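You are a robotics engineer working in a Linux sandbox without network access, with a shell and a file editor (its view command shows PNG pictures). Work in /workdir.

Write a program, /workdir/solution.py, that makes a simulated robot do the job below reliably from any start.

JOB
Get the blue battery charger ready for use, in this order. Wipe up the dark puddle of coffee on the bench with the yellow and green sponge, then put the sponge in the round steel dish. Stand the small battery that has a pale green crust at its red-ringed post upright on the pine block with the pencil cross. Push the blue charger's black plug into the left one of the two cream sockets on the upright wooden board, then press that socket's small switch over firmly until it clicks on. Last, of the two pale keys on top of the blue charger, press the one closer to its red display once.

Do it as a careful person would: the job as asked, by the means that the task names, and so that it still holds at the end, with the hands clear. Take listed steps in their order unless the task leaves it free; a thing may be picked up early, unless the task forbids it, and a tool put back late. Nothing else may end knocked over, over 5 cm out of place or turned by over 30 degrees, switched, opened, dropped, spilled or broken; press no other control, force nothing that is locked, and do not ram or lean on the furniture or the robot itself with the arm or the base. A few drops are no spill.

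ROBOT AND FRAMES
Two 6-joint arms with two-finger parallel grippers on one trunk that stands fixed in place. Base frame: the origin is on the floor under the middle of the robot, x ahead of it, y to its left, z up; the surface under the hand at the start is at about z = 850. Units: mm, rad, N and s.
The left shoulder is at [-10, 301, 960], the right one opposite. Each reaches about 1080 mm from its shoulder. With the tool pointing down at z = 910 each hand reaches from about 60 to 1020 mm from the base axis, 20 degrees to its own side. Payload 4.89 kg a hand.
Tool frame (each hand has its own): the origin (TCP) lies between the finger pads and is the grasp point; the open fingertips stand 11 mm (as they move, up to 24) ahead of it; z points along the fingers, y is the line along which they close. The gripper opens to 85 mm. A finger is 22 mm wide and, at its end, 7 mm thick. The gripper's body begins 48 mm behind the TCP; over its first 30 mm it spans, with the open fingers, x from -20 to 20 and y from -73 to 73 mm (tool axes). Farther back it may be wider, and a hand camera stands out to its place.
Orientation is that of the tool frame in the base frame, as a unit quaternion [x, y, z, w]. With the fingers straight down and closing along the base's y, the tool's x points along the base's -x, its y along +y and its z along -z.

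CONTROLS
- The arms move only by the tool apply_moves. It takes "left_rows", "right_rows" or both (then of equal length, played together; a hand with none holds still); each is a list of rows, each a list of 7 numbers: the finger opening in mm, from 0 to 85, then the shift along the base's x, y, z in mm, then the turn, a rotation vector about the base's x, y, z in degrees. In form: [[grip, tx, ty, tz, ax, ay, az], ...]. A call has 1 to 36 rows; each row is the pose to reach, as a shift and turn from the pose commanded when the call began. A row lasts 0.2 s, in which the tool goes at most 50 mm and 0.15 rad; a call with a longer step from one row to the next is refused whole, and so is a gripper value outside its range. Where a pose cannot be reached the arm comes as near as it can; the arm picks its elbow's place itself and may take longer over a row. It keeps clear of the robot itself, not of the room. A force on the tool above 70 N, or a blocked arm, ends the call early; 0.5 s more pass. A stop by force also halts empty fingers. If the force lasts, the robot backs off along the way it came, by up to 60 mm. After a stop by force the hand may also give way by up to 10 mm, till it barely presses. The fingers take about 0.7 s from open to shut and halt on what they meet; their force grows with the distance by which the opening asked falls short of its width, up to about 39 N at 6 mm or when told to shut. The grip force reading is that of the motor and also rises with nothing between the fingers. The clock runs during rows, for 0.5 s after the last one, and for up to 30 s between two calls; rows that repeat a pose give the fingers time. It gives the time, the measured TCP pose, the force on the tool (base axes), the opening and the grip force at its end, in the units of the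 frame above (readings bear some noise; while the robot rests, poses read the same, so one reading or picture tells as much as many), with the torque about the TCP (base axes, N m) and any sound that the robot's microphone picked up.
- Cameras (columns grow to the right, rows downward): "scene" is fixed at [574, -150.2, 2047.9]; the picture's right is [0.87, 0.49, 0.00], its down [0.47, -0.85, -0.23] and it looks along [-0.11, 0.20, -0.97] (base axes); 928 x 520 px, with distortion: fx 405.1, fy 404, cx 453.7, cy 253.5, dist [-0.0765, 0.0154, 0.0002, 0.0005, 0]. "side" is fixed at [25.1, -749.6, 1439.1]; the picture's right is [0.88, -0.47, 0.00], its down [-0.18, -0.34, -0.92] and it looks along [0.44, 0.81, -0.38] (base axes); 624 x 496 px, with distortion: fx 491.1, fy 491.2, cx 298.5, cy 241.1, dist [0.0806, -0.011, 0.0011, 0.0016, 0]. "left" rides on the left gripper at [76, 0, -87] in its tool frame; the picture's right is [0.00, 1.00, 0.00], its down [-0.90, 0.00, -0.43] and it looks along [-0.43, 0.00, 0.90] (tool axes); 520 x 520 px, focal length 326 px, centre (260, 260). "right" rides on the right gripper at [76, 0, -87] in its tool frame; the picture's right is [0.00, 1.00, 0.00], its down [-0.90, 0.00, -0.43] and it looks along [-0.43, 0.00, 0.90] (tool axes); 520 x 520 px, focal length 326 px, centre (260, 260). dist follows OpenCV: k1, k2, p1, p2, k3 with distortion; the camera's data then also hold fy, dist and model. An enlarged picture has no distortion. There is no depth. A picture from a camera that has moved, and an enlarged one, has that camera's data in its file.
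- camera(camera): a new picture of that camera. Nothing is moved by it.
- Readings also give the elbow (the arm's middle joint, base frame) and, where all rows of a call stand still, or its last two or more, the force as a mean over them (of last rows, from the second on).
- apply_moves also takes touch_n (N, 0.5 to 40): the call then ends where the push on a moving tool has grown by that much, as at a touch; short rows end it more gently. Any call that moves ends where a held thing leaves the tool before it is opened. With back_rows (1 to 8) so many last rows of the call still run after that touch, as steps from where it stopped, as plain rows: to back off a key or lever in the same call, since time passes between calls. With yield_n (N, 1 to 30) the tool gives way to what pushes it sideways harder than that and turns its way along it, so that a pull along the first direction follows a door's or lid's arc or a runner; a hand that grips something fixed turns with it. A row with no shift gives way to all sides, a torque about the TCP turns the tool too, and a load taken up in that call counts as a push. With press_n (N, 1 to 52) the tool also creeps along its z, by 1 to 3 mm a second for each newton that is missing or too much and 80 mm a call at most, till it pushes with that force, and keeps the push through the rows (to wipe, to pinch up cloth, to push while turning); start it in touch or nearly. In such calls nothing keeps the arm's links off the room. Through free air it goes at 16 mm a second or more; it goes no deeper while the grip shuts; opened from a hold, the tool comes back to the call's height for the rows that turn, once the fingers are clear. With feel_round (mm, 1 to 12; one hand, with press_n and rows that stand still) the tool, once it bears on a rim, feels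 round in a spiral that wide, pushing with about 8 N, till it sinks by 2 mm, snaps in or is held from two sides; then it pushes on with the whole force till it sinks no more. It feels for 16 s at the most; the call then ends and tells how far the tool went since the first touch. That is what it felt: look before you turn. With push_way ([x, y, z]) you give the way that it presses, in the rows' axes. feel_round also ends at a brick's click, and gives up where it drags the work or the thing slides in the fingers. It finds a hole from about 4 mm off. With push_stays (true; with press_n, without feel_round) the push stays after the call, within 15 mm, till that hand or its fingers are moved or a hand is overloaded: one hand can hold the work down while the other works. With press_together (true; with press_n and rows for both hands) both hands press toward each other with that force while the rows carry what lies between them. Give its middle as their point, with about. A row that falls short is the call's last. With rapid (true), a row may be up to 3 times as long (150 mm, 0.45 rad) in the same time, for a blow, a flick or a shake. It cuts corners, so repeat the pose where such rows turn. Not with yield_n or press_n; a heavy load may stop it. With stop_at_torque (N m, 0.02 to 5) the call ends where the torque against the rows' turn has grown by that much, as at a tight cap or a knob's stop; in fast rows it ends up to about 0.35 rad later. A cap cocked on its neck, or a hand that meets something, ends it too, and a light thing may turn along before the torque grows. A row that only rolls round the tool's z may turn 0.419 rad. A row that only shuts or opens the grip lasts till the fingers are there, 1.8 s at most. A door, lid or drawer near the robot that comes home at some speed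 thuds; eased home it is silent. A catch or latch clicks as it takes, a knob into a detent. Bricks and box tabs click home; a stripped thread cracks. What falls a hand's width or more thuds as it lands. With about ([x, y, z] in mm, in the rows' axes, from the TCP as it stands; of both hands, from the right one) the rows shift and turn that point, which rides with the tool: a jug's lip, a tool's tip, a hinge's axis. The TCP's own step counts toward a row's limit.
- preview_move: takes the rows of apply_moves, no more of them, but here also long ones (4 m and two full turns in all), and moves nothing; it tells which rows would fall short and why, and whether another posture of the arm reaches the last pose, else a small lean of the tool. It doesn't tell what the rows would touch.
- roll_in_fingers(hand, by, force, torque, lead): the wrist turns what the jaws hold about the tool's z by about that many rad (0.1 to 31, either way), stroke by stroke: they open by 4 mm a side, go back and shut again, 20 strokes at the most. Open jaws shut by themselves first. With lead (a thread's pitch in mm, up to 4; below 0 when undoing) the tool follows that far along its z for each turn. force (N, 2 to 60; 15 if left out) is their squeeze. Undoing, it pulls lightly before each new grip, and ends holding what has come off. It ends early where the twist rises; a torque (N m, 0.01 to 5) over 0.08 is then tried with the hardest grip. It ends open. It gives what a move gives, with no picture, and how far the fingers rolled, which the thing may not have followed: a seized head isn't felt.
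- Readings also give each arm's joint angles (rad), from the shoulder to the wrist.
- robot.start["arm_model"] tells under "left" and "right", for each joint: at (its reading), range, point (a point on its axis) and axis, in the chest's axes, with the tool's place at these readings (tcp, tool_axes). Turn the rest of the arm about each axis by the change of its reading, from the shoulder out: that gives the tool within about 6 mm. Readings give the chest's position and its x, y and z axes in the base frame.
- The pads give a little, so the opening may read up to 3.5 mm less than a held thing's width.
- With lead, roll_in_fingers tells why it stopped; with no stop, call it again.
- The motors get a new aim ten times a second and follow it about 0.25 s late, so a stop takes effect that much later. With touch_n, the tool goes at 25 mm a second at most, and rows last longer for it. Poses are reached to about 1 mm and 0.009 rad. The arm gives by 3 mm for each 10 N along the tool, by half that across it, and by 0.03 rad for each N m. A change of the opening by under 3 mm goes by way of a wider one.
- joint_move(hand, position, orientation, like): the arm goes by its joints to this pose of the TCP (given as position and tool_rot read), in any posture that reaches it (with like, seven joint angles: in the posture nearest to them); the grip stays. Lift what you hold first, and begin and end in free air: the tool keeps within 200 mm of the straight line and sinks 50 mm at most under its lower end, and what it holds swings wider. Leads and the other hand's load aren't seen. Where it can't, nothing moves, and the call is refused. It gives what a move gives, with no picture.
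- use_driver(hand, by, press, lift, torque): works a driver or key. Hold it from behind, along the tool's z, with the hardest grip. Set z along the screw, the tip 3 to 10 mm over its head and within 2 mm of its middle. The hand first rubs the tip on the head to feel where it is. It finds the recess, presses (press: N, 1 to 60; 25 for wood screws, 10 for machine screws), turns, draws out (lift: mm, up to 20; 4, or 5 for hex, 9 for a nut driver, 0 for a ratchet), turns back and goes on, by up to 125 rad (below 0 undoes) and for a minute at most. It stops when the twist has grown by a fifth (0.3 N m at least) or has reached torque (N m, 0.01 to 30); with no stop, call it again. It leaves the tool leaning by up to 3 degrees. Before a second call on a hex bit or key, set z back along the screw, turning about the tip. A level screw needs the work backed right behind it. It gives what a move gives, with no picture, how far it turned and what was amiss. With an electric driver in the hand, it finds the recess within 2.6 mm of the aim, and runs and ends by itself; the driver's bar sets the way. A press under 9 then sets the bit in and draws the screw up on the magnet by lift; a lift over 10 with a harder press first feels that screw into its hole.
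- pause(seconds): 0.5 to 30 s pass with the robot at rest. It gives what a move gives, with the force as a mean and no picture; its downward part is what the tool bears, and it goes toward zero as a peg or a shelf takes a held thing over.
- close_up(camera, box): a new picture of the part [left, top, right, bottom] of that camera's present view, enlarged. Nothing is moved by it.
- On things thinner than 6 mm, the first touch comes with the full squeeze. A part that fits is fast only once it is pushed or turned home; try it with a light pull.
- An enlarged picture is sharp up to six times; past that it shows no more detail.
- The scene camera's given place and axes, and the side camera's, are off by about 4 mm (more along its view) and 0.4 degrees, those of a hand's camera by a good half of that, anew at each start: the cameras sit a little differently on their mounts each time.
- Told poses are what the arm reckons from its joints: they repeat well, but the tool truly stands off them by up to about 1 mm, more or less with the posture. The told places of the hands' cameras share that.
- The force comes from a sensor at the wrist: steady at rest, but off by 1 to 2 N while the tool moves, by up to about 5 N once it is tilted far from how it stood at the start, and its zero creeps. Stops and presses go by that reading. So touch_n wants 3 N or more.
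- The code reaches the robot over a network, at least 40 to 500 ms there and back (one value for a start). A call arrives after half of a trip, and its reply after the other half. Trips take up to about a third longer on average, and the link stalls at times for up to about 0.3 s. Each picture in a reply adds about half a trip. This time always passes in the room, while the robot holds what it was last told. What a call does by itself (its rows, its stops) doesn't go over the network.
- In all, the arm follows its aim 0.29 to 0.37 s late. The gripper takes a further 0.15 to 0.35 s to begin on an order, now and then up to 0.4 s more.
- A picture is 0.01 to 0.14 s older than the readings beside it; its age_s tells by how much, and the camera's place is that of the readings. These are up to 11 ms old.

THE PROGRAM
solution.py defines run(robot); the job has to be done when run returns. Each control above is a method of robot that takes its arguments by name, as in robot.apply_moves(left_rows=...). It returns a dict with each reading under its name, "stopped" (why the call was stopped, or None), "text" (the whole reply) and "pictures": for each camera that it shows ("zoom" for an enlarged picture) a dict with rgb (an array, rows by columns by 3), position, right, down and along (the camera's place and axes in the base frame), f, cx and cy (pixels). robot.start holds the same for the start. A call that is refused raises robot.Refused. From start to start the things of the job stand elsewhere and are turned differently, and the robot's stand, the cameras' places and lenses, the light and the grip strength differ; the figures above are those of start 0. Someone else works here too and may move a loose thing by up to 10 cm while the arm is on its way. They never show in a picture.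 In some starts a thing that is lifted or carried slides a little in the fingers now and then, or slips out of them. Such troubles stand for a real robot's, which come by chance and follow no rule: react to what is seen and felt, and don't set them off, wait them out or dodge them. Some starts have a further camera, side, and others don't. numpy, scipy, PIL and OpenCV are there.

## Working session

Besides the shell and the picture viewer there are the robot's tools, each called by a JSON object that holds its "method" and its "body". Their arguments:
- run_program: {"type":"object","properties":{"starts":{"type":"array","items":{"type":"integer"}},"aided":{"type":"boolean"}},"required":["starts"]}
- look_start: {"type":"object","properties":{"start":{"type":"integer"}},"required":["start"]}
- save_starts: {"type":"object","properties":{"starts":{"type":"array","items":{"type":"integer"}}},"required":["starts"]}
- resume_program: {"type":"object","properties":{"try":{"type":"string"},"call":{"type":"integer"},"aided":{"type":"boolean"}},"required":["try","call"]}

Start 0 reads:
t: 0.0
left_position: [380.5, 75.8, 1246.6]
left_tool_rot: [0.0, 1.0, 0.0, -0.001]
left_contact_force: [0.0, 0.0, 0.0]
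left_wrist_torque: [0.0, 0.0, 0.0]
left_opening: 85.2
left_finger_force: 0.1
left_joint angles: [0.532, -0.063, 0.0, 1.363, 1.3, 1.571, 0.532]
left_elbow: [32.9, 427.9, 1384.0]
right_position: [333.2, -199.1, 1347.1]
right_tool_rot: [0.0, 1.0, 0.001, 0.0]
right_contact_force: [0.0, 0.0, 0.0]
right_wrist_torque: [0.0, 0.0, 0.0]
right_opening: 85.2
right_finger_force: 0.1
right_joint angles: [0.288, -0.243, 0.0, 1.227, 0.984, 1.569, 0.288]
right_elbow: [-40.0, -442.0, 1373.2]
chest position: [0.0, -0.2, 960.0]
chest axes: [[1.0, 0.0, 0.0], [0.0, 1.0, 0.0], [0.0, 0.0, 1.0]]
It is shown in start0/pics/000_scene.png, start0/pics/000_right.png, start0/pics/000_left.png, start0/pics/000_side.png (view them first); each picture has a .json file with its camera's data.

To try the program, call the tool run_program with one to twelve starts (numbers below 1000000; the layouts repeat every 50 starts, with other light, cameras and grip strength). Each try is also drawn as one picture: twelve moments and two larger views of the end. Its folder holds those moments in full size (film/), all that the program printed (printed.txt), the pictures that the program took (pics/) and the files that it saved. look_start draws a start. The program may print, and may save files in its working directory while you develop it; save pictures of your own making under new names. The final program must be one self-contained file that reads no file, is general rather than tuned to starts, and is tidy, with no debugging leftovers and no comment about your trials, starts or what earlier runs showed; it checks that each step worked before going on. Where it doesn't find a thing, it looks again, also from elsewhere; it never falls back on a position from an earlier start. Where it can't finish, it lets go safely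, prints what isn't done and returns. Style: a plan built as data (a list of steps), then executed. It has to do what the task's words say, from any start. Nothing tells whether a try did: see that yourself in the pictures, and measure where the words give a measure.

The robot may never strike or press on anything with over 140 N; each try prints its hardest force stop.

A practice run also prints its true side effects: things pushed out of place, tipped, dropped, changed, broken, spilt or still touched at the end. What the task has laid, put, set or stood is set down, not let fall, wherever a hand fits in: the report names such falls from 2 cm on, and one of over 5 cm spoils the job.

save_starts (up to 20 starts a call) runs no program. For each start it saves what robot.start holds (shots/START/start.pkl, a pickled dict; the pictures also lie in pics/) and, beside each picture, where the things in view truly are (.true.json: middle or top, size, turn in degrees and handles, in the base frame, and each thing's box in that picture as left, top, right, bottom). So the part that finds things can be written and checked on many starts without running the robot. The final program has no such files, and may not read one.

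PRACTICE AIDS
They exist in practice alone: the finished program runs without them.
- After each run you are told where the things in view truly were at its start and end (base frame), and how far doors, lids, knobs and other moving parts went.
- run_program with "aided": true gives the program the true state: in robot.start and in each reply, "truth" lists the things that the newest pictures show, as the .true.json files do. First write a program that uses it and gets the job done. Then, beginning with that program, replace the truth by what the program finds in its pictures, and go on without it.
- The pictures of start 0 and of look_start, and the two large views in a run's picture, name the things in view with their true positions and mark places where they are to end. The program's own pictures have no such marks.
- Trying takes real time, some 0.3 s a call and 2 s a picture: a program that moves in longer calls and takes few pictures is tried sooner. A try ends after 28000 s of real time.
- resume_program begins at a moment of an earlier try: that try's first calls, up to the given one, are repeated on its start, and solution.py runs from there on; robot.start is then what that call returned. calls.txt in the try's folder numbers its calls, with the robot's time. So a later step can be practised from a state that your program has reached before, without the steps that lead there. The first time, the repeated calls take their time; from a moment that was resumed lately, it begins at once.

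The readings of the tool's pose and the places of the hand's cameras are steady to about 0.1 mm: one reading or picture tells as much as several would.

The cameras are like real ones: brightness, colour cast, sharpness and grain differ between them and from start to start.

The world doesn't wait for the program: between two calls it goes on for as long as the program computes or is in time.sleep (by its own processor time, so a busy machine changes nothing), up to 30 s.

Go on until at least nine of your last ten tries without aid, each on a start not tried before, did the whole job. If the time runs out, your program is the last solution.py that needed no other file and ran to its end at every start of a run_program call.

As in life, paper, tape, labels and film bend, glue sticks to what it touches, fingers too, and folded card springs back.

```bash
cd /workdir; ls -laR . | head -50; nproc; free -g; python3 -c "import numpy, scipy, cv2, PIL, sys; print(sys.version, numpy.__version__, scipy.__version__, cv2.__version__, PIL.__version__)"; for f in start0/pics/*.json; do echo $f; cat $f; echo; done
```

```text
.:
total 16
drwxr-xr-x  4 agent agent 4096 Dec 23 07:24 .
drwxr-xr-x 22 root  root  4096 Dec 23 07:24 ..
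drwxr-xr-x  2 agent agent 4096 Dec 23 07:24 pics
drwxr-xr-x  3 agent agent 4096 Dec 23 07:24 start0

./pics:
total 8
drwxr-xr-x 2 agent agent 4096 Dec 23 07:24 .
drwxr-xr-x 4 agent agent 4096 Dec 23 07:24 ..

./start0:
total 12
drwxr-xr-x 3 agent agent 4096 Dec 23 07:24 .
drwxr-xr-x 4 agent agent 4096 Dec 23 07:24 ..
drwxr-xr-x 2 agent agent 4096 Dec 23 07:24 pics

./start0/pics:
total 2144
drwxr-xr-x 2 agent agent   4096 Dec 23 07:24 .
drwxr-xr-x 3 agent agent   4096 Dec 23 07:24 ..
-rw-r--r-- 1 agent agent    194 Jan  1  1970 000_left.json
-rw-r--r-- 1 agent agent 444896 Jan  1  1970 000_left.png
-rw-r--r-- 1 agent agent    195 Jan  1  1970 000_right.json
-rw-r--r-- 1 agent agent 413216 Jan  1  1970 000_right.png
-rw-r--r-- 1 agent agent    272 Jan  1  1970 000_scene.json
-rw-r--r-- 1 agent agent 798856 Jan  1  1970 000_scene.png
-rw-r--r-- 1 agent agent    272 Jan  1  1970 000_side.json
-rw-r--r-- 1 agent agent 506820 Jan  1  1970 000_side.png
2
               total        used        free      shared  buff/cache   available
Mem:               3           0           3           0           0           3
Swap:              0           0           0
3.13.15 (main, Aug  5 2026, 12:25:43) [GCC 15.3.0] 2.3.5 1.16.1 4.12.0 12.3.0
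start0/pics/000_left.json
{"position": [304.4, 75.6, 1333.8], "right": [-0.0004, 1.0, -0.0019], "down": [0.9027, 0.0011, 0.4302], "along": [0.4302, -0.0015, -0.9027], "f": 325.8, "cx": 260.0, "cy": 260.0, "age_s": 0.044}
start0/pics/000_right.json
{"position": [256.9, -199.3, 1434.6], "right": [-0.0001, 1.0, -0.0004], "down": [0.9027, 0.0003, 0.4304], "along": [0.4304, -0.0003, -0.9027], "f": 325.8, "cx": 260.0, "cy": 260.0, "age_s": 0.03}
start0/pics/000_scene.json
{"position": [574.0, -150.2, 2047.9], "right": [0.8743, 0.4855, 0.0], "down": [0.4725, -0.8508, -0.23], "along": [-0.1117, 0.2011, -0.9732], "f": 405.1, "cx": 453.7, "cy": 253.5, "fy": 404.0, "dist": [-0.0765, 0.0154, 0.0002, 0.0005, 0], "model": "radial", "age_s": 0.075}
start0/pics/000_side.json
{"position": [25.1, -749.6, 1439.1], "right": [0.8813, -0.4726, 0.0], "down": [-0.1806, -0.3368, -0.9241], "along": [0.4367, 0.8144, -0.3821], "f": 491.1, "cx": 298.5, "cy": 241.1, "fy": 491.2, "dist": [0.0806, -0.011, 0.0011, 0.0016, 0], "model": "radial", "age_s": 0.09}
```

View /workdir/start0/pics/000_scene.png

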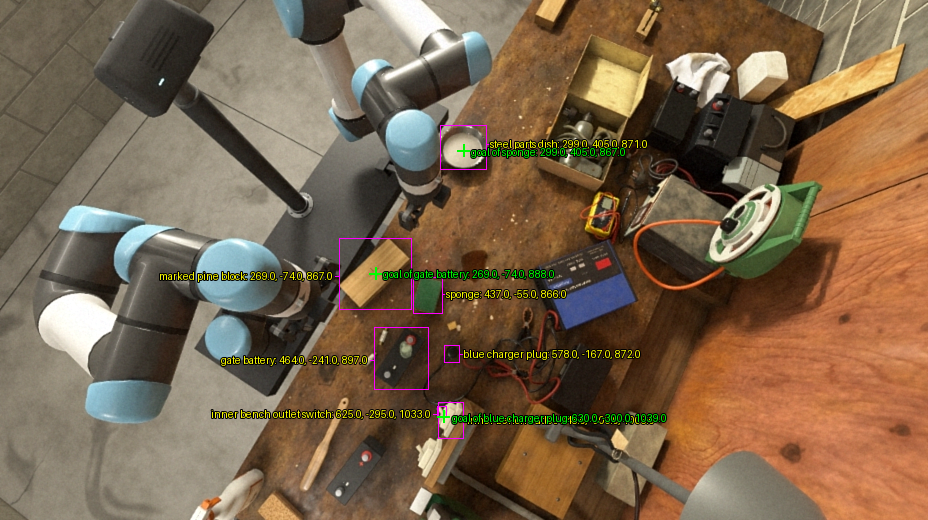

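View /workdir/start0/pics/000_right.png

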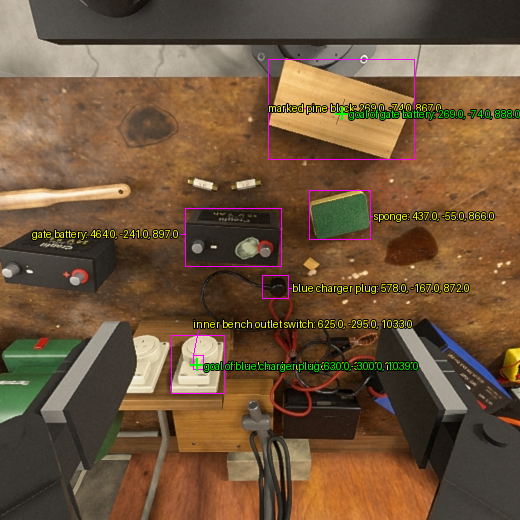

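View /workdir/start0/pics/000_left.png

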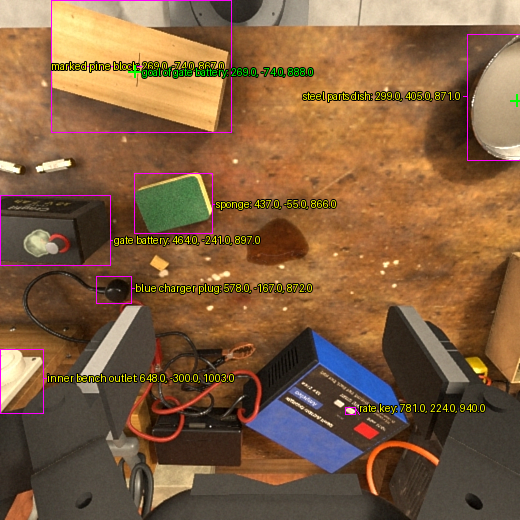

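View /workdir/start0/pics/000_side.png

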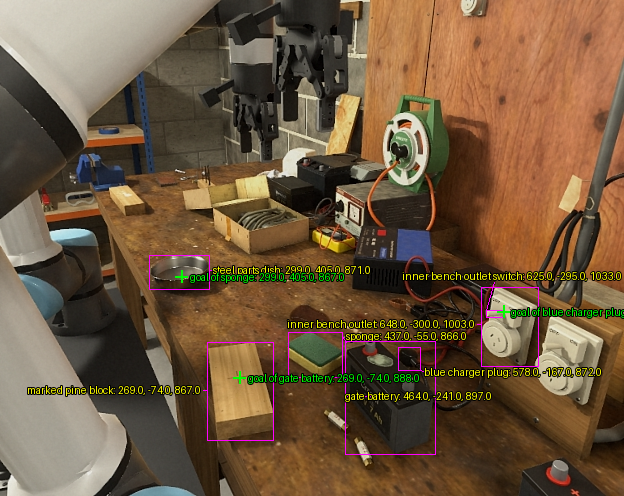

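{"method": "save_starts", "body": {"starts": [0,1,2,3,4,5,6,7,8,9,10,11,12,13,14,15,16,17,18,19]}}

```text
shots/0: start.pkl, pics/000_scene.true.json, pics/000_right.true.json, pics/000_left.true.json, pics/000_side.true.json
shots/1: start.pkl, pics/000_scene.true.json, pics/000_right.true.json, pics/000_left.true.json, pics/000_side.true.json
shots/2: start.pkl, pics/000_scene.true.json, pics/000_right.true.json, pics/000_left.true.json, pics/000_side.true.json
shots/3: start.pkl, pics/000_scene.true.json, pics/000_right.true.json, pics/000_left.true.json, pics/000_side.true.json
shots/4: start.pkl, pics/000_scene.true.json, pics/000_right.true.json, pics/000_left.true.json, pics/000_side.true.json
shots/5: start.pkl, pics/000_scene.true.json, pics/000_right.true.json, pics/000_left.true.json, pics/000_side.true.json
shots/6: start.pkl, pics/000_scene.true.json, pics/000_right.true.json, pics/000_left.true.json, pics/000_side.true.json
shots/7: start.pkl, pics/000_scene.true.json, pics/000_right.true.json, pics/000_left.true.json, pics/000_side.true.json
shots/8: start.pkl, pics/000_scene.true.json, pics/000_right.true.json, pics/000_left.true.json, pics/000_side.true.json
shots/9: start.pkl, pics/000_scene.true.json, pics/000_right.true.json, pics/000_left.true.json, pics/000_side.true.json
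shots/10: start.pkl, pics/000_scene.true.json, pics/000_right.true.json, pics/000_left.true.json, pics/000_side.true.json
shots/11: start.pkl, pics/000_scene.true.json, pics/000_right.true.json, pics/000_left.true.json, pics/000_side.true.json
shots/12: start.pkl, pics/000_scene.true.json, pics/000_right.true.json, pics/000_left.true.json, pics/000_side.true.json
shots/13: start.pkl, pics/000_scene.true.json, pics/000_right.true.json, pics/000_left.true.json, pics/000_side.true.json
shots/14: start.pkl, pics/000_scene.true.json, pics/000_right.true.json, pics/000_left.true.json, pics/000_side.true.json
shots/15: start.pkl, pics/000_scene.true.json, pics/000_right.true.json, pics/000_left.true.json, pics/000_side.true.json
shots/16: start.pkl, pics/000_scene.true.json, pics/000_right.true.json, pics/000_left.true.json, pics/000_side.true.json
shots/17: start.pkl, pics/000_scene.true.json, pics/000_right.true.json, pics/000_left.true.json, pics/000_side.true.json
shots/18: start.pkl, pics/000_scene.true.json, pics/000_right.true.json, pics/000_left.true.json, pics/000_side.true.json
shots/19: start.pkl, pics/000_scene.true.json, pics/000_right.true.json, pics/000_left.true.json, pics/000_side.true.json
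```

```bash
cd /workdir; ls -la shots/0 shots/0/pics; cat shots/0/pics/000_scene.true.json; echo; python3 -c "
import pickle
s=pickle.load(open('shots/0/start.pkl','rb'))
for k,v in s.items():
    if k=='pictures':
        for c,p in v.items(): print(c,{a:(b.shape if a=='rgb' else b) for a,b in p.items()})
    else: print(k,repr(v))
"
```

```text
shots/0:
total 3924
drwxr-xr-x  3 agent agent    4096 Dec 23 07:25 .
drwxr-xr-x 22 agent agent    4096 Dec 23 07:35 ..
drwxr-xr-x  2 agent agent    4096 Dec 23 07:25 pics
-rw-r--r--  1 agent agent 4003857 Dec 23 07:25 start.pkl

shots/0/pics:
total 2220
drwxr-xr-x 2 agent agent   4096 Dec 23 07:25 .
drwxr-xr-x 3 agent agent   4096 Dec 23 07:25 ..
-rw-r--r-- 1 agent agent    194 Jan  1  1970 000_left.json
-rw-r--r-- 1 agent agent 459482 Jan  1  1970 000_left.png
-rw-r--r-- 1 agent agent   1536 Jan  1  1970 000_left.true.json
-rw-r--r-- 1 agent agent    195 Jan  1  1970 000_right.json
-rw-r--r-- 1 agent agent 424165 Jan  1  1970 000_right.png
-rw-r--r-- 1 agent agent   1516 Jan  1  1970 000_right.true.json
-rw-r--r-- 1 agent agent    272 Jan  1  1970 000_scene.json
-rw-r--r-- 1 agent agent 824350 Jan  1  1970 000_scene.png
-rw-r--r-- 1 agent agent   1546 Jan  1  1970 000_scene.true.json
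-rw-r--r-- 1 agent agent    272 Jan  1  1970 000_side.json
-rw-r--r-- 1 agent agent 514083 Jan  1  1970 000_side.png
-rw-r--r-- 1 agent agent   1546 Jan  1  1970 000_side.true.json
{"time_s": 0.0, "things": [{"name": "sponge", "centre": [437.0, -55.0, 866.0], "corners": [[477.0, -91.0, 853.0], [455.0, -4.0, 853.0], [397.0, -19.0, 853.0], [419.0, -106.0, 879.0]], "top_z": 882.0, "box": [413, 277, 442, 313]}, {"name": "steel parts dish", "centre": [299.0, 405.0, 871.0], "size": [150.0, 146.0, 42.0], "yaw": 95.0, "tilt": 0, "foot_top_z": [850.0, 892.0], "box": [440, 125, 486, 169]}, {"name": "gate battery", "centre": [464.0, -241.0, 897.0], "size": [151.0, 65.0, 94.0], "yaw": -94.0, "tilt": 0, "foot_top_z": [850.0, 944.0], "box": [374, 327, 428, 389]}, {"name": "marked pine block", "centre": [269.0, -74.0, 867.0], "size": [200.0, 90.0, 35.0], "yaw": -105.0, "tilt": 0, "foot_top_z": [850.0, 885.0], "box": [339, 238, 411, 309]}, {"name": "blue charger plug", "centre": [578.0, -167.0, 872.0], "size": [37.0, 50.0, 42.0], "yaw": -9.0, "tilt": 12, "foot_top_z": [848.0, 897.0], "box": [444, 345, 459, 362]}, {"name": "inner bench outlet", "centre": [648.0, -300.0, 1003.0], "size": [72.0, 108.0, 36.0], "yaw": -90.0, "tilt": 90, "foot_top_z": [949.0, 1057.0], "box": [438, 402, 463, 438]}, {"name": "inner bench outlet switch", "centre": [625.0, -295.0, 1033.0], "handles": [[617.0, -292.0, 1033.0]], "moves": "turns", "axis": [0.0, 0.0, 1.0], "pivot": [636.0, -300.0, 1033.0], "now": 0.0, "shut_open": [0.0, 48.0], "box": [437, 406, 446, 417]}, {"name": "rate key", "centre": [781.0, 224.0, 940.0], "handles": [[781.0, 224.0, 942.0]], "moves": "slides", "axis": [0.0, 0.0, -1.0], "now": -0.0, "shut_open": [0.0, 2.0]}]}
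stopped None
text 't: 0.0\nleft_position: [380.5, 75.8, 1246.6]\nleft_tool_rot: [0.0, 1.0, 0.0, -0.001]\nleft_contact_force: [0.0, 0.0, 0.0]\nleft_wrist_torque: [0.0, 0.0, 0.0]\nleft_opening: 85.2\nleft_finger_force: 0.1\nleft_joint angles: [0.532, -0.063, 0.0, 1.363, 1.3, 1.571, 0.532]\nleft_elbow: [32.9, 427.9, 1384.0]\nright_position: [333.2, -199.1, 1347.1]\nright_tool_rot: [0.0, 1.0, 0.001, 0.0]\nright_contact_force: [0.0, 0.0, 0.0]\nright_wrist_torque: [0.0, 0.0, 0.0]\nright_opening: 85.2\nright_finger_force: 0.1\nright_joint angles: [0.288, -0.243, 0.0, 1.227, 0.984, 1.569, 0.288]\nright_elbow: [-40.0, -442.0, 1373.2]\nchest position: [0.0, -0.2, 960.0]\nchest axes: [[1.0, 0.0, 0.0], [0.0, 1.0, 0.0], [0.0, 0.0, 1.0]]'
t 0.0
left_position [380.5, 75.8, 1246.6]
left_tool_rot [0.0, 1.0, 0.0, -0.001]
left_contact_force [0.0, 0.0, 0.0]
left_wrist_torque [0.0, 0.0, 0.0]
left_opening 85.2
left_finger_force 0.1
left_joint angles [0.532, -0.063, 0.0, 1.363, 1.3, 1.571, 0.532]
left_elbow [32.9, 427.9, 1384.0]
right_position [333.2, -199.1, 1347.1]
right_tool_rot [0.0, 1.0, 0.001, 0.0]
right_contact_force [0.0, 0.0, 0.0]
right_wrist_torque [0.0, 0.0, 0.0]
right_opening 85.2
right_finger_force 0.1
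right_joint angles [0.288, -0.243, 0.0, 1.227, 0.984, 1.569, 0.288]
right_elbow [-40.0, -442.0, 1373.2]
chest position [0.0, -0.2, 960.0]
chest axes [[1.0, 0.0, 0.0], [0.0, 1.0, 0.0], [0.0, 0.0, 1.0]]
scene {'position': array([ 574. , -150.2, 2047.9]), 'right': array([0.8743, 0.4855, 0.    ]), 'down': array([ 0.4725, -0.8508, -0.23  ]), 'along': array([-0.1117,  0.2011, -0.9732]), 'f': 405.1, 'cx': 453.7, 'cy': 253.5, 'fy': 404.0, 'dist': array([-0.0765,  0.0154,  0.0002,  0.0005,  0.    ]), 'model': 'radial', 'age_s': 0.075, 'rgb': (520, 928, 3)}
right {'position': array([ 256.9, -199.3, 1434.6]), 'right': array([-1.e-04,  1.e+00, -4.e-04]), 'down': array([9.027e-01, 3.000e-04, 4.304e-01]), 'along': array([ 4.304e-01, -3.000e-04, -9.027e-01]), 'f': 325.8, 'cx': 260.0, 'cy': 260.0, 'age_s': 0.03, 'rgb': (520, 520, 3)}
left {'position': array([ 304.4,   75.6, 1333.8]), 'right': array([-4.0e-04,  1.0e+00, -1.9e-03]), 'down': array([0.9027, 0.0011, 0.4302]), 'along': array([ 0.4302, -0.0015, -0.9027]), 'f': 325.8, 'cx': 260.0, 'cy': 260.0, 'age_s': 0.044, 'rgb': (520, 520, 3)}
side {'position': array([  25.1, -749.6, 1439.1]), 'right': array([ 0.8813, -0.4726,  0.    ]), 'down': array([-0.1806, -0.3368, -0.9241]), 'along': array([ 0.4367,  0.8144, -0.3821]), 'f': 491.1, 'cx': 298.5, 'cy': 241.1, 'fy': 491.2, 'dist': array([ 0.0806, -0.011 ,  0.0011,  0.0016,  0.    ]), 'model': 'radial', 'age_s': 0.09, 'rgb': (496, 624, 3)}
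arm_model {'left': {'at': [0.53163, -0.06283, 0.0, 1.36328, 1.29975, 1.5701, 0.53198], 'range': [[-2.96706, 2.96706], [-1.65806, 1.95477], [0.0, 0.0], [0.03491, 2.86234], [-1.15192, 4.76475], [-2.96706, 2.96706], [-3.05433, 3.05433]], 'point': [[60.0, 420.0, 0.0], [-10.0, 301.0, 0.0], [-10.0, 301.0, 0.0], [33.4, 427.5, 424.2], [359.0, 236.0, 528.9], [294.7, 126.5, 528.9], [380.8, 75.8, 428.8]], 'axis': [[0.0, 0.0, -1.0], [0.507, 0.862, 0.0], [0.0, 0.0, 0.0], [0.507, 0.862, 0.0], [-0.507, -0.862, 0.0], [0.862, -0.507, -0.0007], [0.001, 0.0002, 1.0]], 'slides': [False, False, False, False, False, False, False], 'tcp': [380.6, 75.8, 286.7], 'tool_axes': [[-1.0, -0.0003, 0.001], [-0.0003, 1.0, -0.0002], [-0.001, -0.0002, -1.0]]}, 'right': {'at': [0.28815, -0.24208, 0.0, 1.22697, 0.98489, 1.56975, 0.28833], 'range': [[-2.96706, 2.96706], [-1.65806, 1.95477], [0.0, 0.0], [0.03491, 2.86234], [-1.15192, 4.76475], [-2.96706, 2.96706], [-3.05433, 3.05433]], 'point': [[60.0, -420.0, 0.0], [20.8, -287.7, 0.0], [20.8, -287.7, 0.0], [-39.7, -442.2, 412.6], [273.5, -349.4, 629.3], [237.4, -227.7, 629.3], [333.3, -199.2, 529.3]], 'axis': [[0.0, 0.0, 1.0], [-0.2841, 0.9588, 0.0], [0.0, 0.0, 0.0], [-0.2841, 0.9588, 0.0], [0.2841, -0.9588, 0.0], [-0.9588, -0.2841, 0.0001], [-0.0004, 0.0009, -1.0]], 'slides': [False, False, False, False, False, False, False], 'tcp': [333.2, -199.0, 387.3], 'tool_axes': [[-1.0, 0.0003, 0.0004], [0.0003, 1.0, 0.0009], [-0.0004, 0.0009, -1.0]]}}
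```

```bash
cd /workdir; cat > show_truth.py <<'E'
import json,glob,sys,pickle,os
for s in sorted(int(d) for d in os.listdir('shots')):
    if len(sys.argv)>1 and not(int(sys.argv[1])<=s<=int(sys.argv[2])): continue
    T={}
    for f in glob.glob(f'shots/{s}/pics/*.true.json'):
        for t in json.load(open(f))['things']: T[t['name']]=t
    st=pickle.load(open(f'shots/{s}/start.pkl','rb'))
    def g(n):
        t=T.get(n)
        if not t: return '-'
        return ','.join('%d'%v for v in t['centre'])+(' y%d'%t['yaw'] if 'yaw' in t else '')+(' t%d'%t['tilt'] if n=='blue charger plug' else '')
    print(s,'|'.join(g(n) for n in ['sponge','steel parts dish','gate battery','marked pine block','blue charger plug','inner bench outlet','rate key']), 'side' in st['pictures'], set(T)-{'sponge','steel parts dish','gate battery','marked pine block','blue charger plug','inner bench outlet','rate key','inner bench outlet switch'} or '')
E
python3 show_truth.py
python3 -c "
import pickle
for s in range(20):
    st=pickle.load(open(f'shots/{s}/start.pkl','rb'))
    p=st['pictures']['scene']
    print(s,st['left_position'],st['right_position'],st['left_tool_rot'],p['position'],p['rgb'].shape,p['f'],st['pictures']['left']['f'])
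"
```

```text
0 437,-55,866|299,405,871 y95|464,-241,897 y-94|269,-74,867 y-105|578,-167,872 y-9 t12|648,-300,1003 y-90|781,224,940 True 
1 292,88,866|397,247,871 y4|500,-292,897 y-120|334,-85,867 y143|499,-99,871 y-163 t1|648,-300,1003 y-90|781,224,940 True {'outer bench outlet switch', 'alarm battery', 'blue charger mains cord', 'wood chip', 'cartridge fuse'}
2 388,167,866|297,355,871 y-24|510,-270,897 y-119|396,-12,867 y-141|554,-91,871 y135 t23|648,-250,1003 y-90|781,274,940 True {'wood chip', 'outer bench outlet switch', 'cartridge fuse'}
3 284,411,866|448,388,871 y100|495,-240,897 y-87|370,-23,867 y0|553,86,871 y165 t10|648,-200,1003 y-90|781,324,940 True {'outer bench outlet switch', 'blue charger mains cord', 'start key', 'cartridge fuse'}
4 463,-65,866|343,400,871 y2|521,-253,897 y69|360,-70,867 y-90|579,-98,871 y130 t1|698,-250,1003 y-90|831,274,940 True 
5 314,263,866|338,556,871 y-62|495,-240,897 y-87|301,17,867 y-16|552,73,869 y-62 t58|648,-200,1003 y-90|781,324,940 True {'outer bench outlet switch', 'cartridge fuse'}
6 260,322,866|398,499,871 y4|479,-206,897 y93|302,49,867 y-145|539,23,871 y118 t1|648,-250,1003 y-90|781,274,940 True {'wood chip', 'outer bench outlet switch', 'cartridge fuse'}
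7 324,211,866|377,418,871 y-135|495,-177,897 y69|369,19,867 y-24|558,88,871 y46 t1|648,-200,1003 y-90|781,324,940 True {'outer bench outlet switch', 'cartridge fuse'}
8 394,221,866|315,524,871 y143|496,-120,897 y-104|332,61,867 y-154|498,4,871 y176 t0|648,-200,1003 y-90|781,324,940 True {'outer bench outlet switch'}
9 446,-70,866|477,260,871 y-162|505,-275,897 y-66|287,-61,867 y114|542,-42,871 y150 t17|648,-300,1003 y-90|781,224,940 True {'outer bench outlet switch'}
10 415,-68,866|379,413,871 y-84|509,-325,897 y126|278,-61,867 y-94|536,-48,873 y-17 t29|648,-300,1003 y-90|781,224,940 True {'outer bench outlet switch'}
11 349,224,866|348,439,871 y144|501,-275,897 y92|444,4,867 y-174|574,-104,871 y-139 t2|698,-250,1003 y-90|831,274,940 True {'wood chip', 'outer bench outlet switch', 'cartridge fuse'}
12 317,116,866|530,293,871 y49|506,-255,897 y90|390,-21,867 y177|559,-10,875 y-91 t33|698,-300,1003 y-90|831,224,940 True {'cartridge fuse'}
13 349,92,866|382,508,871 y-66|472,-233,897 y-78|288,-69,867 y83|571,17,871 y-157 t1|648,-250,1003 y-90|781,274,940 True {'wood chip', 'outer bench outlet switch', 'blue charger mains cord', 'cartridge fuse'}
14 336,171,866|366,494,871 y-25|474,-269,897 y-103|274,-55,867 y-101|478,13,871 y-150 t4|648,-250,1003 y-90|781,274,940 True {'outer bench outlet switch', 'blue charger mains cord', 'cartridge fuse'}
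15 327,192,866|363,520,871 y-176|456,-201,897 y-88|324,53,867 y167|531,24,870 y-130 t64|648,-200,1003 y-90|781,324,940 True {'outer bench outlet switch', 'cartridge fuse'}
16 261,244,866|325,397,871 y-89|473,-171,897 y-113|317,39,867 y0|483,51,871 y161 t0|648,-200,1003 y-90|781,324,940 True {'outer bench outlet switch', 'blue charger mains cord', 'start key', 'wood chip', 'cartridge fuse'}
17 350,181,866|445,340,871 y-177|495,-303,897 y-166|394,-55,867 y172|550,-109,871 y-131 t0|648,-250,1003 y-90|781,274,940 True {'outer bench outlet switch'}
18 387,257,866|365,530,871 y-85|493,-216,897 y49|368,80,867 y74|570,78,869 y-51 t56|648,-200,1003 y-90|781,324,940 True {'wood chip', 'outer bench outlet switch', 'cartridge fuse'}
19 380,238,866|348,577,871 y-110|495,-290,897 y-87|276,-91,867 y91|521,-104,871 y-67 t1|648,-250,1003 y-90|781,274,940 True 
0 [380.5, 75.8, 1246.6] [333.2, -199.1, 1347.1] [0.0, 1.0, 0.0, -0.001] [ 574.  -150.2 2047.9] (520, 928, 3) 405.1 325.8
1 [380.8, 71.4, 1246.6] [492.9, -267.1, 1247.3] [0.0, 1.0, 0.001, -0.001] [ 683.8 -103.1 2014. ] (520, 928, 3) 462.3 325.8
2 [430.2, 199.6, 1247.1] [434.7, -190.4, 1247.1] [0.0, 1.0, 0.0, 0.0] [ 618.2 -267.7 2010.7] (520, 928, 3) 474.4 325.8
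3 [493.8, 265.6, 1248.0] [369.6, -118.4, 1283.2] [-0.001, 1.0, 0.0, 0.002] [ 479.4 -183.1 2024.5] (520, 928, 3) 498.8 325.8
4 [361.9, 141.1, 1329.5] [333.9, -197.5, 1310.4] [0.0, 1.0, 0.0, 0.0] [ 748.8   64.6 2039. ] (520, 928, 3) 462.2 325.8
5 [339.3, 188.7, 1322.7] [366.1, -129.2, 1271.5] [0.0, 1.0, 0.0, 0.0] [ 730.7   75.  2091.2] (520, 928, 3) 559.8 325.8
6 [357.4, 150.9, 1312.3] [373.9, -103.4, 1247.1] [-0.001, 1.0, 0.0, 0.0] [ 714.3   58.9 2046.6] (520, 928, 3) 526.8 325.8
7 [421.7, 217.7, 1269.8] [365.8, -128.9, 1290.6] [0.0, 1.0, -0.001, -0.001] [ 377.4 -101.8 2026.2] (520, 928, 3) 484.2 325.8
8 [347.0, 173.8, 1313.8] [369.5, -119.4, 1325.7] [0.0, 1.0, 0.0, 0.0] [ 594.5  127.8 2097.8] (520, 928, 3) 464.9 325.8
9 [375.0, 100.5, 1247.6] [339.8, -187.7, 1308.1] [0.0, 1.0, -0.001, 0.001] [ 716.9   79.9 1992.4] (520, 928, 3) 419.4 325.8
10 [375.4, 97.8, 1299.8] [335.1, -196.1, 1306.8] [0.0, 1.0, 0.0, 0.0] [ 745.3  -72.1 2024.7] (520, 928, 3) 589.5 325.8
11 [342.5, 182.0, 1344.3] [441.0, -175.2, 1247.1] [0.0, 1.0, 0.0, 0.001] [ 547.5  167.7 2120. ] (520, 928, 3) 490.0 325.8
12 [372.3, 107.4, 1247.6] [342.9, -181.5, 1295.5] [0.001, 1.0, -0.002, 0.0] [ 625.1  181.6 2028.4] (520, 928, 3) 445.6 325.8
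13 [432.9, 194.0, 1247.5] [369.0, -118.7, 1246.5] [-0.002, 1.0, 0.001, 0.001] [ 717.   -10.  2043.8] (520, 928, 3) 597.5 325.8
14 [439.4, 178.9, 1247.1] [432.7, -194.0, 1271.9] [0.0, 1.0, 0.0, 0.0] [ 613.1  -20.4 2084.9] (520, 928, 3) 447.6 325.8
15 [334.2, 197.3, 1323.5] [377.4, -90.5, 1290.1] [0.001, 1.0, 0.0, 0.001] [ 793.1   89.2 2019.1] (520, 928, 3) 555.6 325.8
16 [505.6, 327.9, 1247.2] [446.8, -158.6, 1247.4] [0.0, 1.0, 0.0, 0.0] [ 681.7   93.8 2008. ] (520, 928, 3) 462.3 325.8
17 [357.8, 149.9, 1269.8] [354.1, -158.5, 1334.3] [0.0, 1.0, 0.0, 0.0] [ 602.1  132.1 2013. ] (520, 928, 3) 413.8 325.8
18 [380.4, 283.1, 1358.2] [381.7, -69.7, 1246.9] [0.0, 1.0, 0.0, -0.001] [ 766.9  120.9 2057.7] (520, 928, 3) 572.6 325.8
19 [363.1, 136.4, 1306.0] [368.7, -121.2, 1331.0] [0.0, 1.0, 0.0, 0.0] [ 739.5  331.7 2092.6] (520, 928, 3) 522.0 325.8
```

```bash
cd /workdir; mkdir -p v; python3 -c "
from PIL import Image
ims=[Image.open(f'shots/{s}/pics/000_scene.png') for s in range(1,7)]
W=Image.new('RGB',(928*2,520*3))
for i,m in enumerate(ims): W.paste(m,((i%2)*928,(i//2)*520))
W.save('v/a.png')
"
```

```text
(no output)
```

View /workdir/v/a.png

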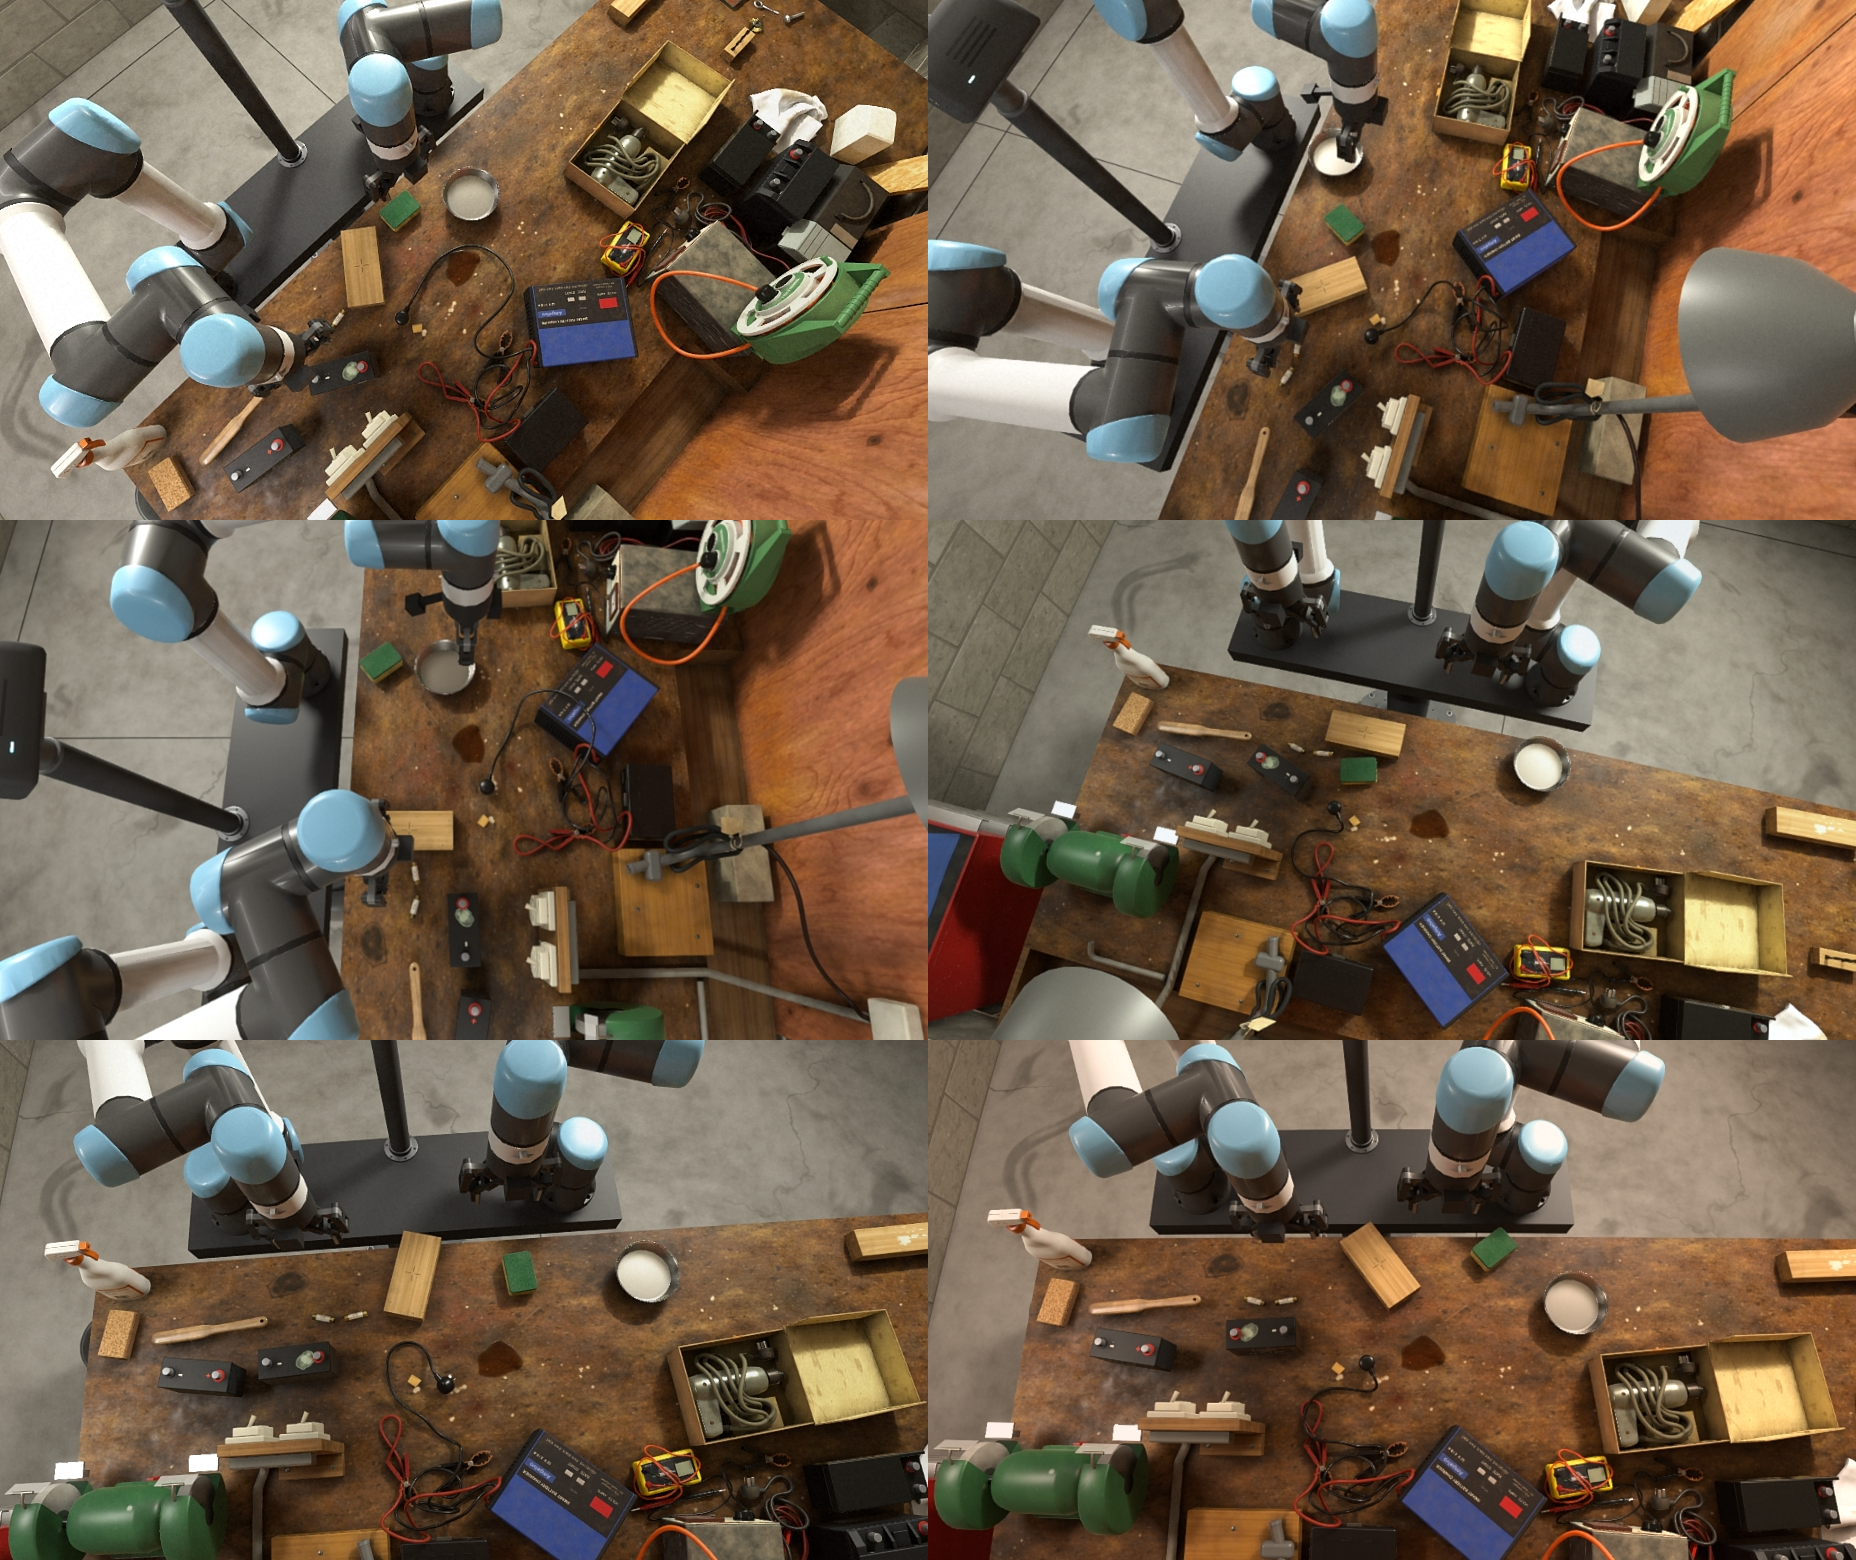

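```bash
cd /workdir; cat > lib0.py <<'E'
import numpy as np, cv2, math
from scipy.spatial.transform import Rotation as Rot
DOWN=np.array([[-1,0,0],[0,1,0],[0,0,-1.]])
def rz(d): return Rot.from_euler('z',d,degrees=True).as_matrix()
def ry(d): return Rot.from_euler('y',d,degrees=True).as_matrix()
def rx(d): return Rot.from_euler('x',d,degrees=True).as_matrix()
CAMP=np.array([76,0,-87.]); CAMA=np.array([-0.4302,0,0.9027])
class Bot:
    def __init__(s,robot):
        s.r=robot; s.last=robot.start; s.grip={h:min(85,robot.start[h+'_opening']) for h in('left','right')}
    def pos(s,h): return np.array(s.last[h+'_position'],float)
    def rot(s,h): return Rot.from_quat(s.last[h+'_tool_rot']).as_matrix()
    def call(s,name,**k):
        r=getattr(s.r,name)(**k)
        if 'left_position' in r: s.last=r
        return r
    def move(s,h,p=None,R=None,g=None,step=45,**k):
        p0,R0=s.pos(h),s.rot(h)
        p=p0 if p is None else np.array(p,float); R=R0 if R is None else R
        if g is not None: s.grip[h]=g
        rv=Rot.from_matrix(R@R0.T).as_rotvec()
        n=int(max(1,math.ceil(np.linalg.norm(p-p0)/step),math.ceil(np.linalg.norm(rv)/0.14)))
        rows=[[s.grip[h],*((p-p0)*i/n),*np.degrees(rv*i/n)] for i in range(1,n+1)]
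        rows=[[float(v) for v in r] for r in rows[:36]]
        r=s.call('apply_moves',**{h+'_rows':rows},**k)
        if n>36 and not r['stopped']: return s.move(h,p,R,g,step,**k)
        return r
    def look(s,h,target,R,dist):
        p=np.array(target,float)-R@(CAMP+CAMA*dist)
        return s.move(h,p,R)
def truth(r):
    t=r['truth']
    if isinstance(t,dict): t=t.get('things',t)
    return {x['name']:x for x in t}
E
cat > ex1.py <<'E'
def run(robot):
    b=Bot(robot); print(robot.start['truth'])
    T=truth(robot.start)
    pl=np.array(T['blue charger plug']['centre']); so=np.array(T['inner bench outlet']['centre']); key=np.array(T['rate key']['centre'])
    b.move('left',[350,350,1250])
    r=b.look('right',pl,DOWN,220); print(r['text']); print(r.keys(), r['pictures'].keys()); print(r['truth'])
    r=robot.close_up(camera='right',box=[200,200,320,320]); print(r.keys(), r['text'], {k:(v if k!='rgb' else v.shape) for k,v in r['pictures']['zoom'].items()})
    r=b.look('right',pl,ry(-35)@DOWN,220)
    robot.close_up(camera='right',box=[200,200,320,320])
    b.move('right',[400,-250,1200])
    R=ry(-64.5)@DOWN
    r=b.look('right',so+[-18,0,0],ry(-50)@DOWN,260); print(r['text'])
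    robot.close_up(camera='right',box=[170,170,350,350])
    b.move('right',[400,-250,1200],DOWN)
    r=b.look('right',so+[-18,0,30],DOWN,260); print(r['text'])
    robot.close_up(camera='right',box=[200,200,320,320])
    r=b.look('right',T['gate battery']['centre'],DOWN,300)
    robot.close_up(camera='right',box=[140,140,380,380])
    b.move('right',[350,-300,1250],DOWN)
    r=b.look('left',key,DOWN,260); print(r['text'])
    robot.close_up(camera='left',box=[170,170,350,350])
    r=b.look('left',[so[0]-200,so[1]+380,850],DOWN,300)
E
cat lib0.py ex1.py > solution.py
```

```text
(no output)
```

{"method": "run_program", "body": {"starts": [1], "aided": true}}

```text
start 1: the program ran to its end; ended at 32 s after 17 calls; force stops 0; side effects: sponge was laid on the spill, not wiped over it; picture: runs/002_start1/film.png
truly, at the start (base frame, mm): sponge middle [292.0, 88.0, 866.0]; steel parts dish middle [397.0, 247.0, 871.0], turned 4.0 degrees; gate battery middle [500.0, -292.0, 897.0], turned -120.0 degrees; marked pine block middle [334.0, -85.0, 867.0], turned 143.0 degrees; blue charger plug middle [499.0, -99.0, 871.0], turned -163.0 degrees; inner bench outlet middle [648.0, -300.0, 1003.0], turned -90.0 degrees; inner bench outlet switch middle [625.0, -295.0, 1033.0], turned to 0.0 degrees (shut 0.0, open 48.0); rate key middle [781.0, 224.0, 940.0], slid to -0.0 (shut 0.0, open 2.0); outer bench outlet switch middle [625.0, -395.0, 1033.0], turned to 0.0 degrees (shut 0.0, open 48.0); cartridge fuse middle [384.0, -295.0, 857.0], turned -105.0 degrees; cartridge fuse middle [384.0, -220.0, 857.0], turned -80.0 degrees; blue charger mains cord middle [593.0, 65.0, 882.0]; wood chip middle [543.0, -95.0, 852.0], turned -120.0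 degrees; alarm battery middle [510.0, -550.0, 897.0], turned -98.0 degrees
truly, at the end (base frame, mm): sponge middle [292.0, 88.0, 866.0]; steel parts dish middle [397.0, 247.0, 871.0], turned 4.0 degrees; gate battery middle [500.0, -292.0, 897.0], turned -120.0 degrees; marked pine block middle [334.0, -85.0, 867.0], turned 143.0 degrees; blue charger plug middle [499.0, -99.0, 871.0], turned -163.0 degrees; inner bench outlet middle [648.0, -300.0, 1003.0], turned -90.0 degrees; inner bench outlet switch middle [625.0, -295.0, 1033.0], turned to 0.0 degrees (shut 0.0, open 48.0); rate key middle [781.0, 224.0, 940.0], slid to -0.0 (shut 0.0, open 2.0); blue charger mains cord middle [593.0, 65.0, 882.0]; wood chip middle [543.0, -95.0, 852.0], turned -120.0 degrees; cartridge fuse middle [384.0, -220.0, 857.0], turned -80.0 degrees; outer bench outlet switch middle [625.0, -395.0, 1033.0], turned to 0.0 degrees (shut 0.0, open 48.0); blue charger black clamp lever middle [723.0, -10.0, 857.0], turned to -0.0 degrees (shut 0.0, open 28.0); cartridge fuse middle [384.0, -295.0, 857.0], turned -105.0 degrees; blue charger black clamp middle [740.0, 12.0, 858.0], turned 110.0 degrees; start key middle [764.0, 203.0, 940.0], slid to -0.0 (shut 0.0, open 2.0)
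truly, parts that move: inner bench outlet switch turns from 0 (shut) to 48 (open) degrees: 0 at the start, 0 to 0 on the way, 0 at the end; rate key slides from 0 (shut) to 2 (open) mm: -0 at the start, -0 to -0 on the way, -0 at the end; outer bench outlet switch turns from 0 (shut) to 48 (open) degrees: 0 at the start, 0 to 0 on the way, 0 at the end; blue charger red clamp lever turns from 0 (shut) to 28 (open) degrees: -0 at the start, -0 to -0 on the way, -0 at the end; blue charger black clamp lever turns from 0 (shut) to 28 (open) degrees: -0 at the start, -0 to -0 on the way, -0 at the end; start key slides from 0 (shut) to 2 (open) mm: -0 at the start, -0 to -0 on the way, -0 at the end; multimeter dial turns from 0 (shut) to 180 (open) degrees: 0 at the start, 0 to 0 on the way, 0 at the end
1,  3.000e-04, -9.019e-01]), 'f': 1411.8, 'cx': 260.0, 'cy': 260.0, 'age_s': 0.062, 'rgb': (520, 520, 3)}
t: 12.9
left_position: [349.3, 350.1, 1250.0]
left_tool_rot: [0.0, 1.0, 0.0, -0.001]
left_contact_force: [-0.2, 0.0, -0.4]
left_wrist_torque: [-0.01, -0.05, -0.02]
left_opening: 85.1
left_finger_force: 0.1
left_joint angles: [-0.229, -0.475, 0.0, 1.641, 1.166, 1.571, -0.229]
left_elbow: [-127.1, 369.1, 1338.0]
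right_position: [492.6, -299.9, 1071.2]
right_tool_rot: [0.001, 0.906, -0.005, 0.423]
right_contact_force: [-1.7, 0.2, -0.6]
right_wrist_torque: [-0.02, -0.22, -0.02]
right_opening: 85.1
right_finger_force: 0.2
right_joint angles: [-0.047, -0.379, 0.0, 2.501, 2.997, 1.545, -0.033]
right_elbow: [-97.0, -406.1, 1355.0]
right joints allow a turn about the tool's z of: [2.967, -2.967]
chest position: [-0.1, -0.1, 959.9]
chest axes: [[1.0, 0.0, 0.0001], [0.0, 1.0, 0.0], [-0.0001, 0.0, 1.0]]
t: 19.2
left_position: [350.0, 349.9, 1249.7]
left_tool_rot: [0.0, 1.0, 0.0, -0.001]
left_contact_force: [0.4, 0.3, -0.4]
left_wrist_torque: [-0.06, 0.05, 0.0]
left_opening: 85.1
left_finger_force: 0.0
left_joint angles: [-0.229, -0.473, 0.0, 1.641, 1.166, 1.571, -0.229]
left_elbow: [-127.1, 369.1, 1338.0]
right_position: [593.8, -300.9, 1182.2]
right_tool_rot: [-0.001, 1.0, 0.001, -0.002]
right_contact_force: [0.1, 0.5, 0.0]
right_wrist_torque: [-0.07, 0.01, 0.0]
right_opening: 85.1
right_finger_force: 0.1
right_joint angles: [-0.03, 0.096, 0.0, 1.368, 1.461, 1.569, -0.031]
right_elbow: [100.9, -414.0, 1382.9]
right joints allow a turn about the tool's z of: [2.967, -2.967]
chest position: [-0.0, -0.1, 959.9]
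chest axes: [[1.0, 0.0, 0.0], [0.0, 1.0, 0.0], [0.0, 0.0, 1.0]]
t: 28.5
left_position: [745.2, 223.8, 1088.2]
left_tool_rot: [0.0, 1.0, 0.001, -0.003]
left_contact_force: [0.3, 0.3, 0.5]
left_wrist_torque: [-0.05, 0.04, 0.0]
left_opening: 85.1
left_finger_force: 0.1
left_joint angles: [0.091, 0.515, 0.0, 1.054, 1.564, 1.573, 0.091]
left_elbow: [267.9, 394.0, 1330.0]
right_position: [350.0, -300.5, 1250.1]
right_tool_rot: [0.003, 1.0, -0.002, 0.001]
right_contact_force: [-0.4, -0.7, 0.8]
right_wrist_torque: [0.11, -0.05, -0.01]
right_opening: 85.1
right_finger_force: 0.0
right_joint angles: [-0.047, -0.436, 0.0, 1.623, 1.189, 1.574, -0.042]
right_elbow: [-119.0, -403.9, 1345.0]
left joints allow a turn about the tool's z of: [3.142, -2.967]
chest position: [-0.1, -0.2, 959.9]
chest axes: [[1.0, -0.0001, 0.0002], [0.0001, 1.0, 0.0001], [-0.0002, -0.0001, 1.0]]
```

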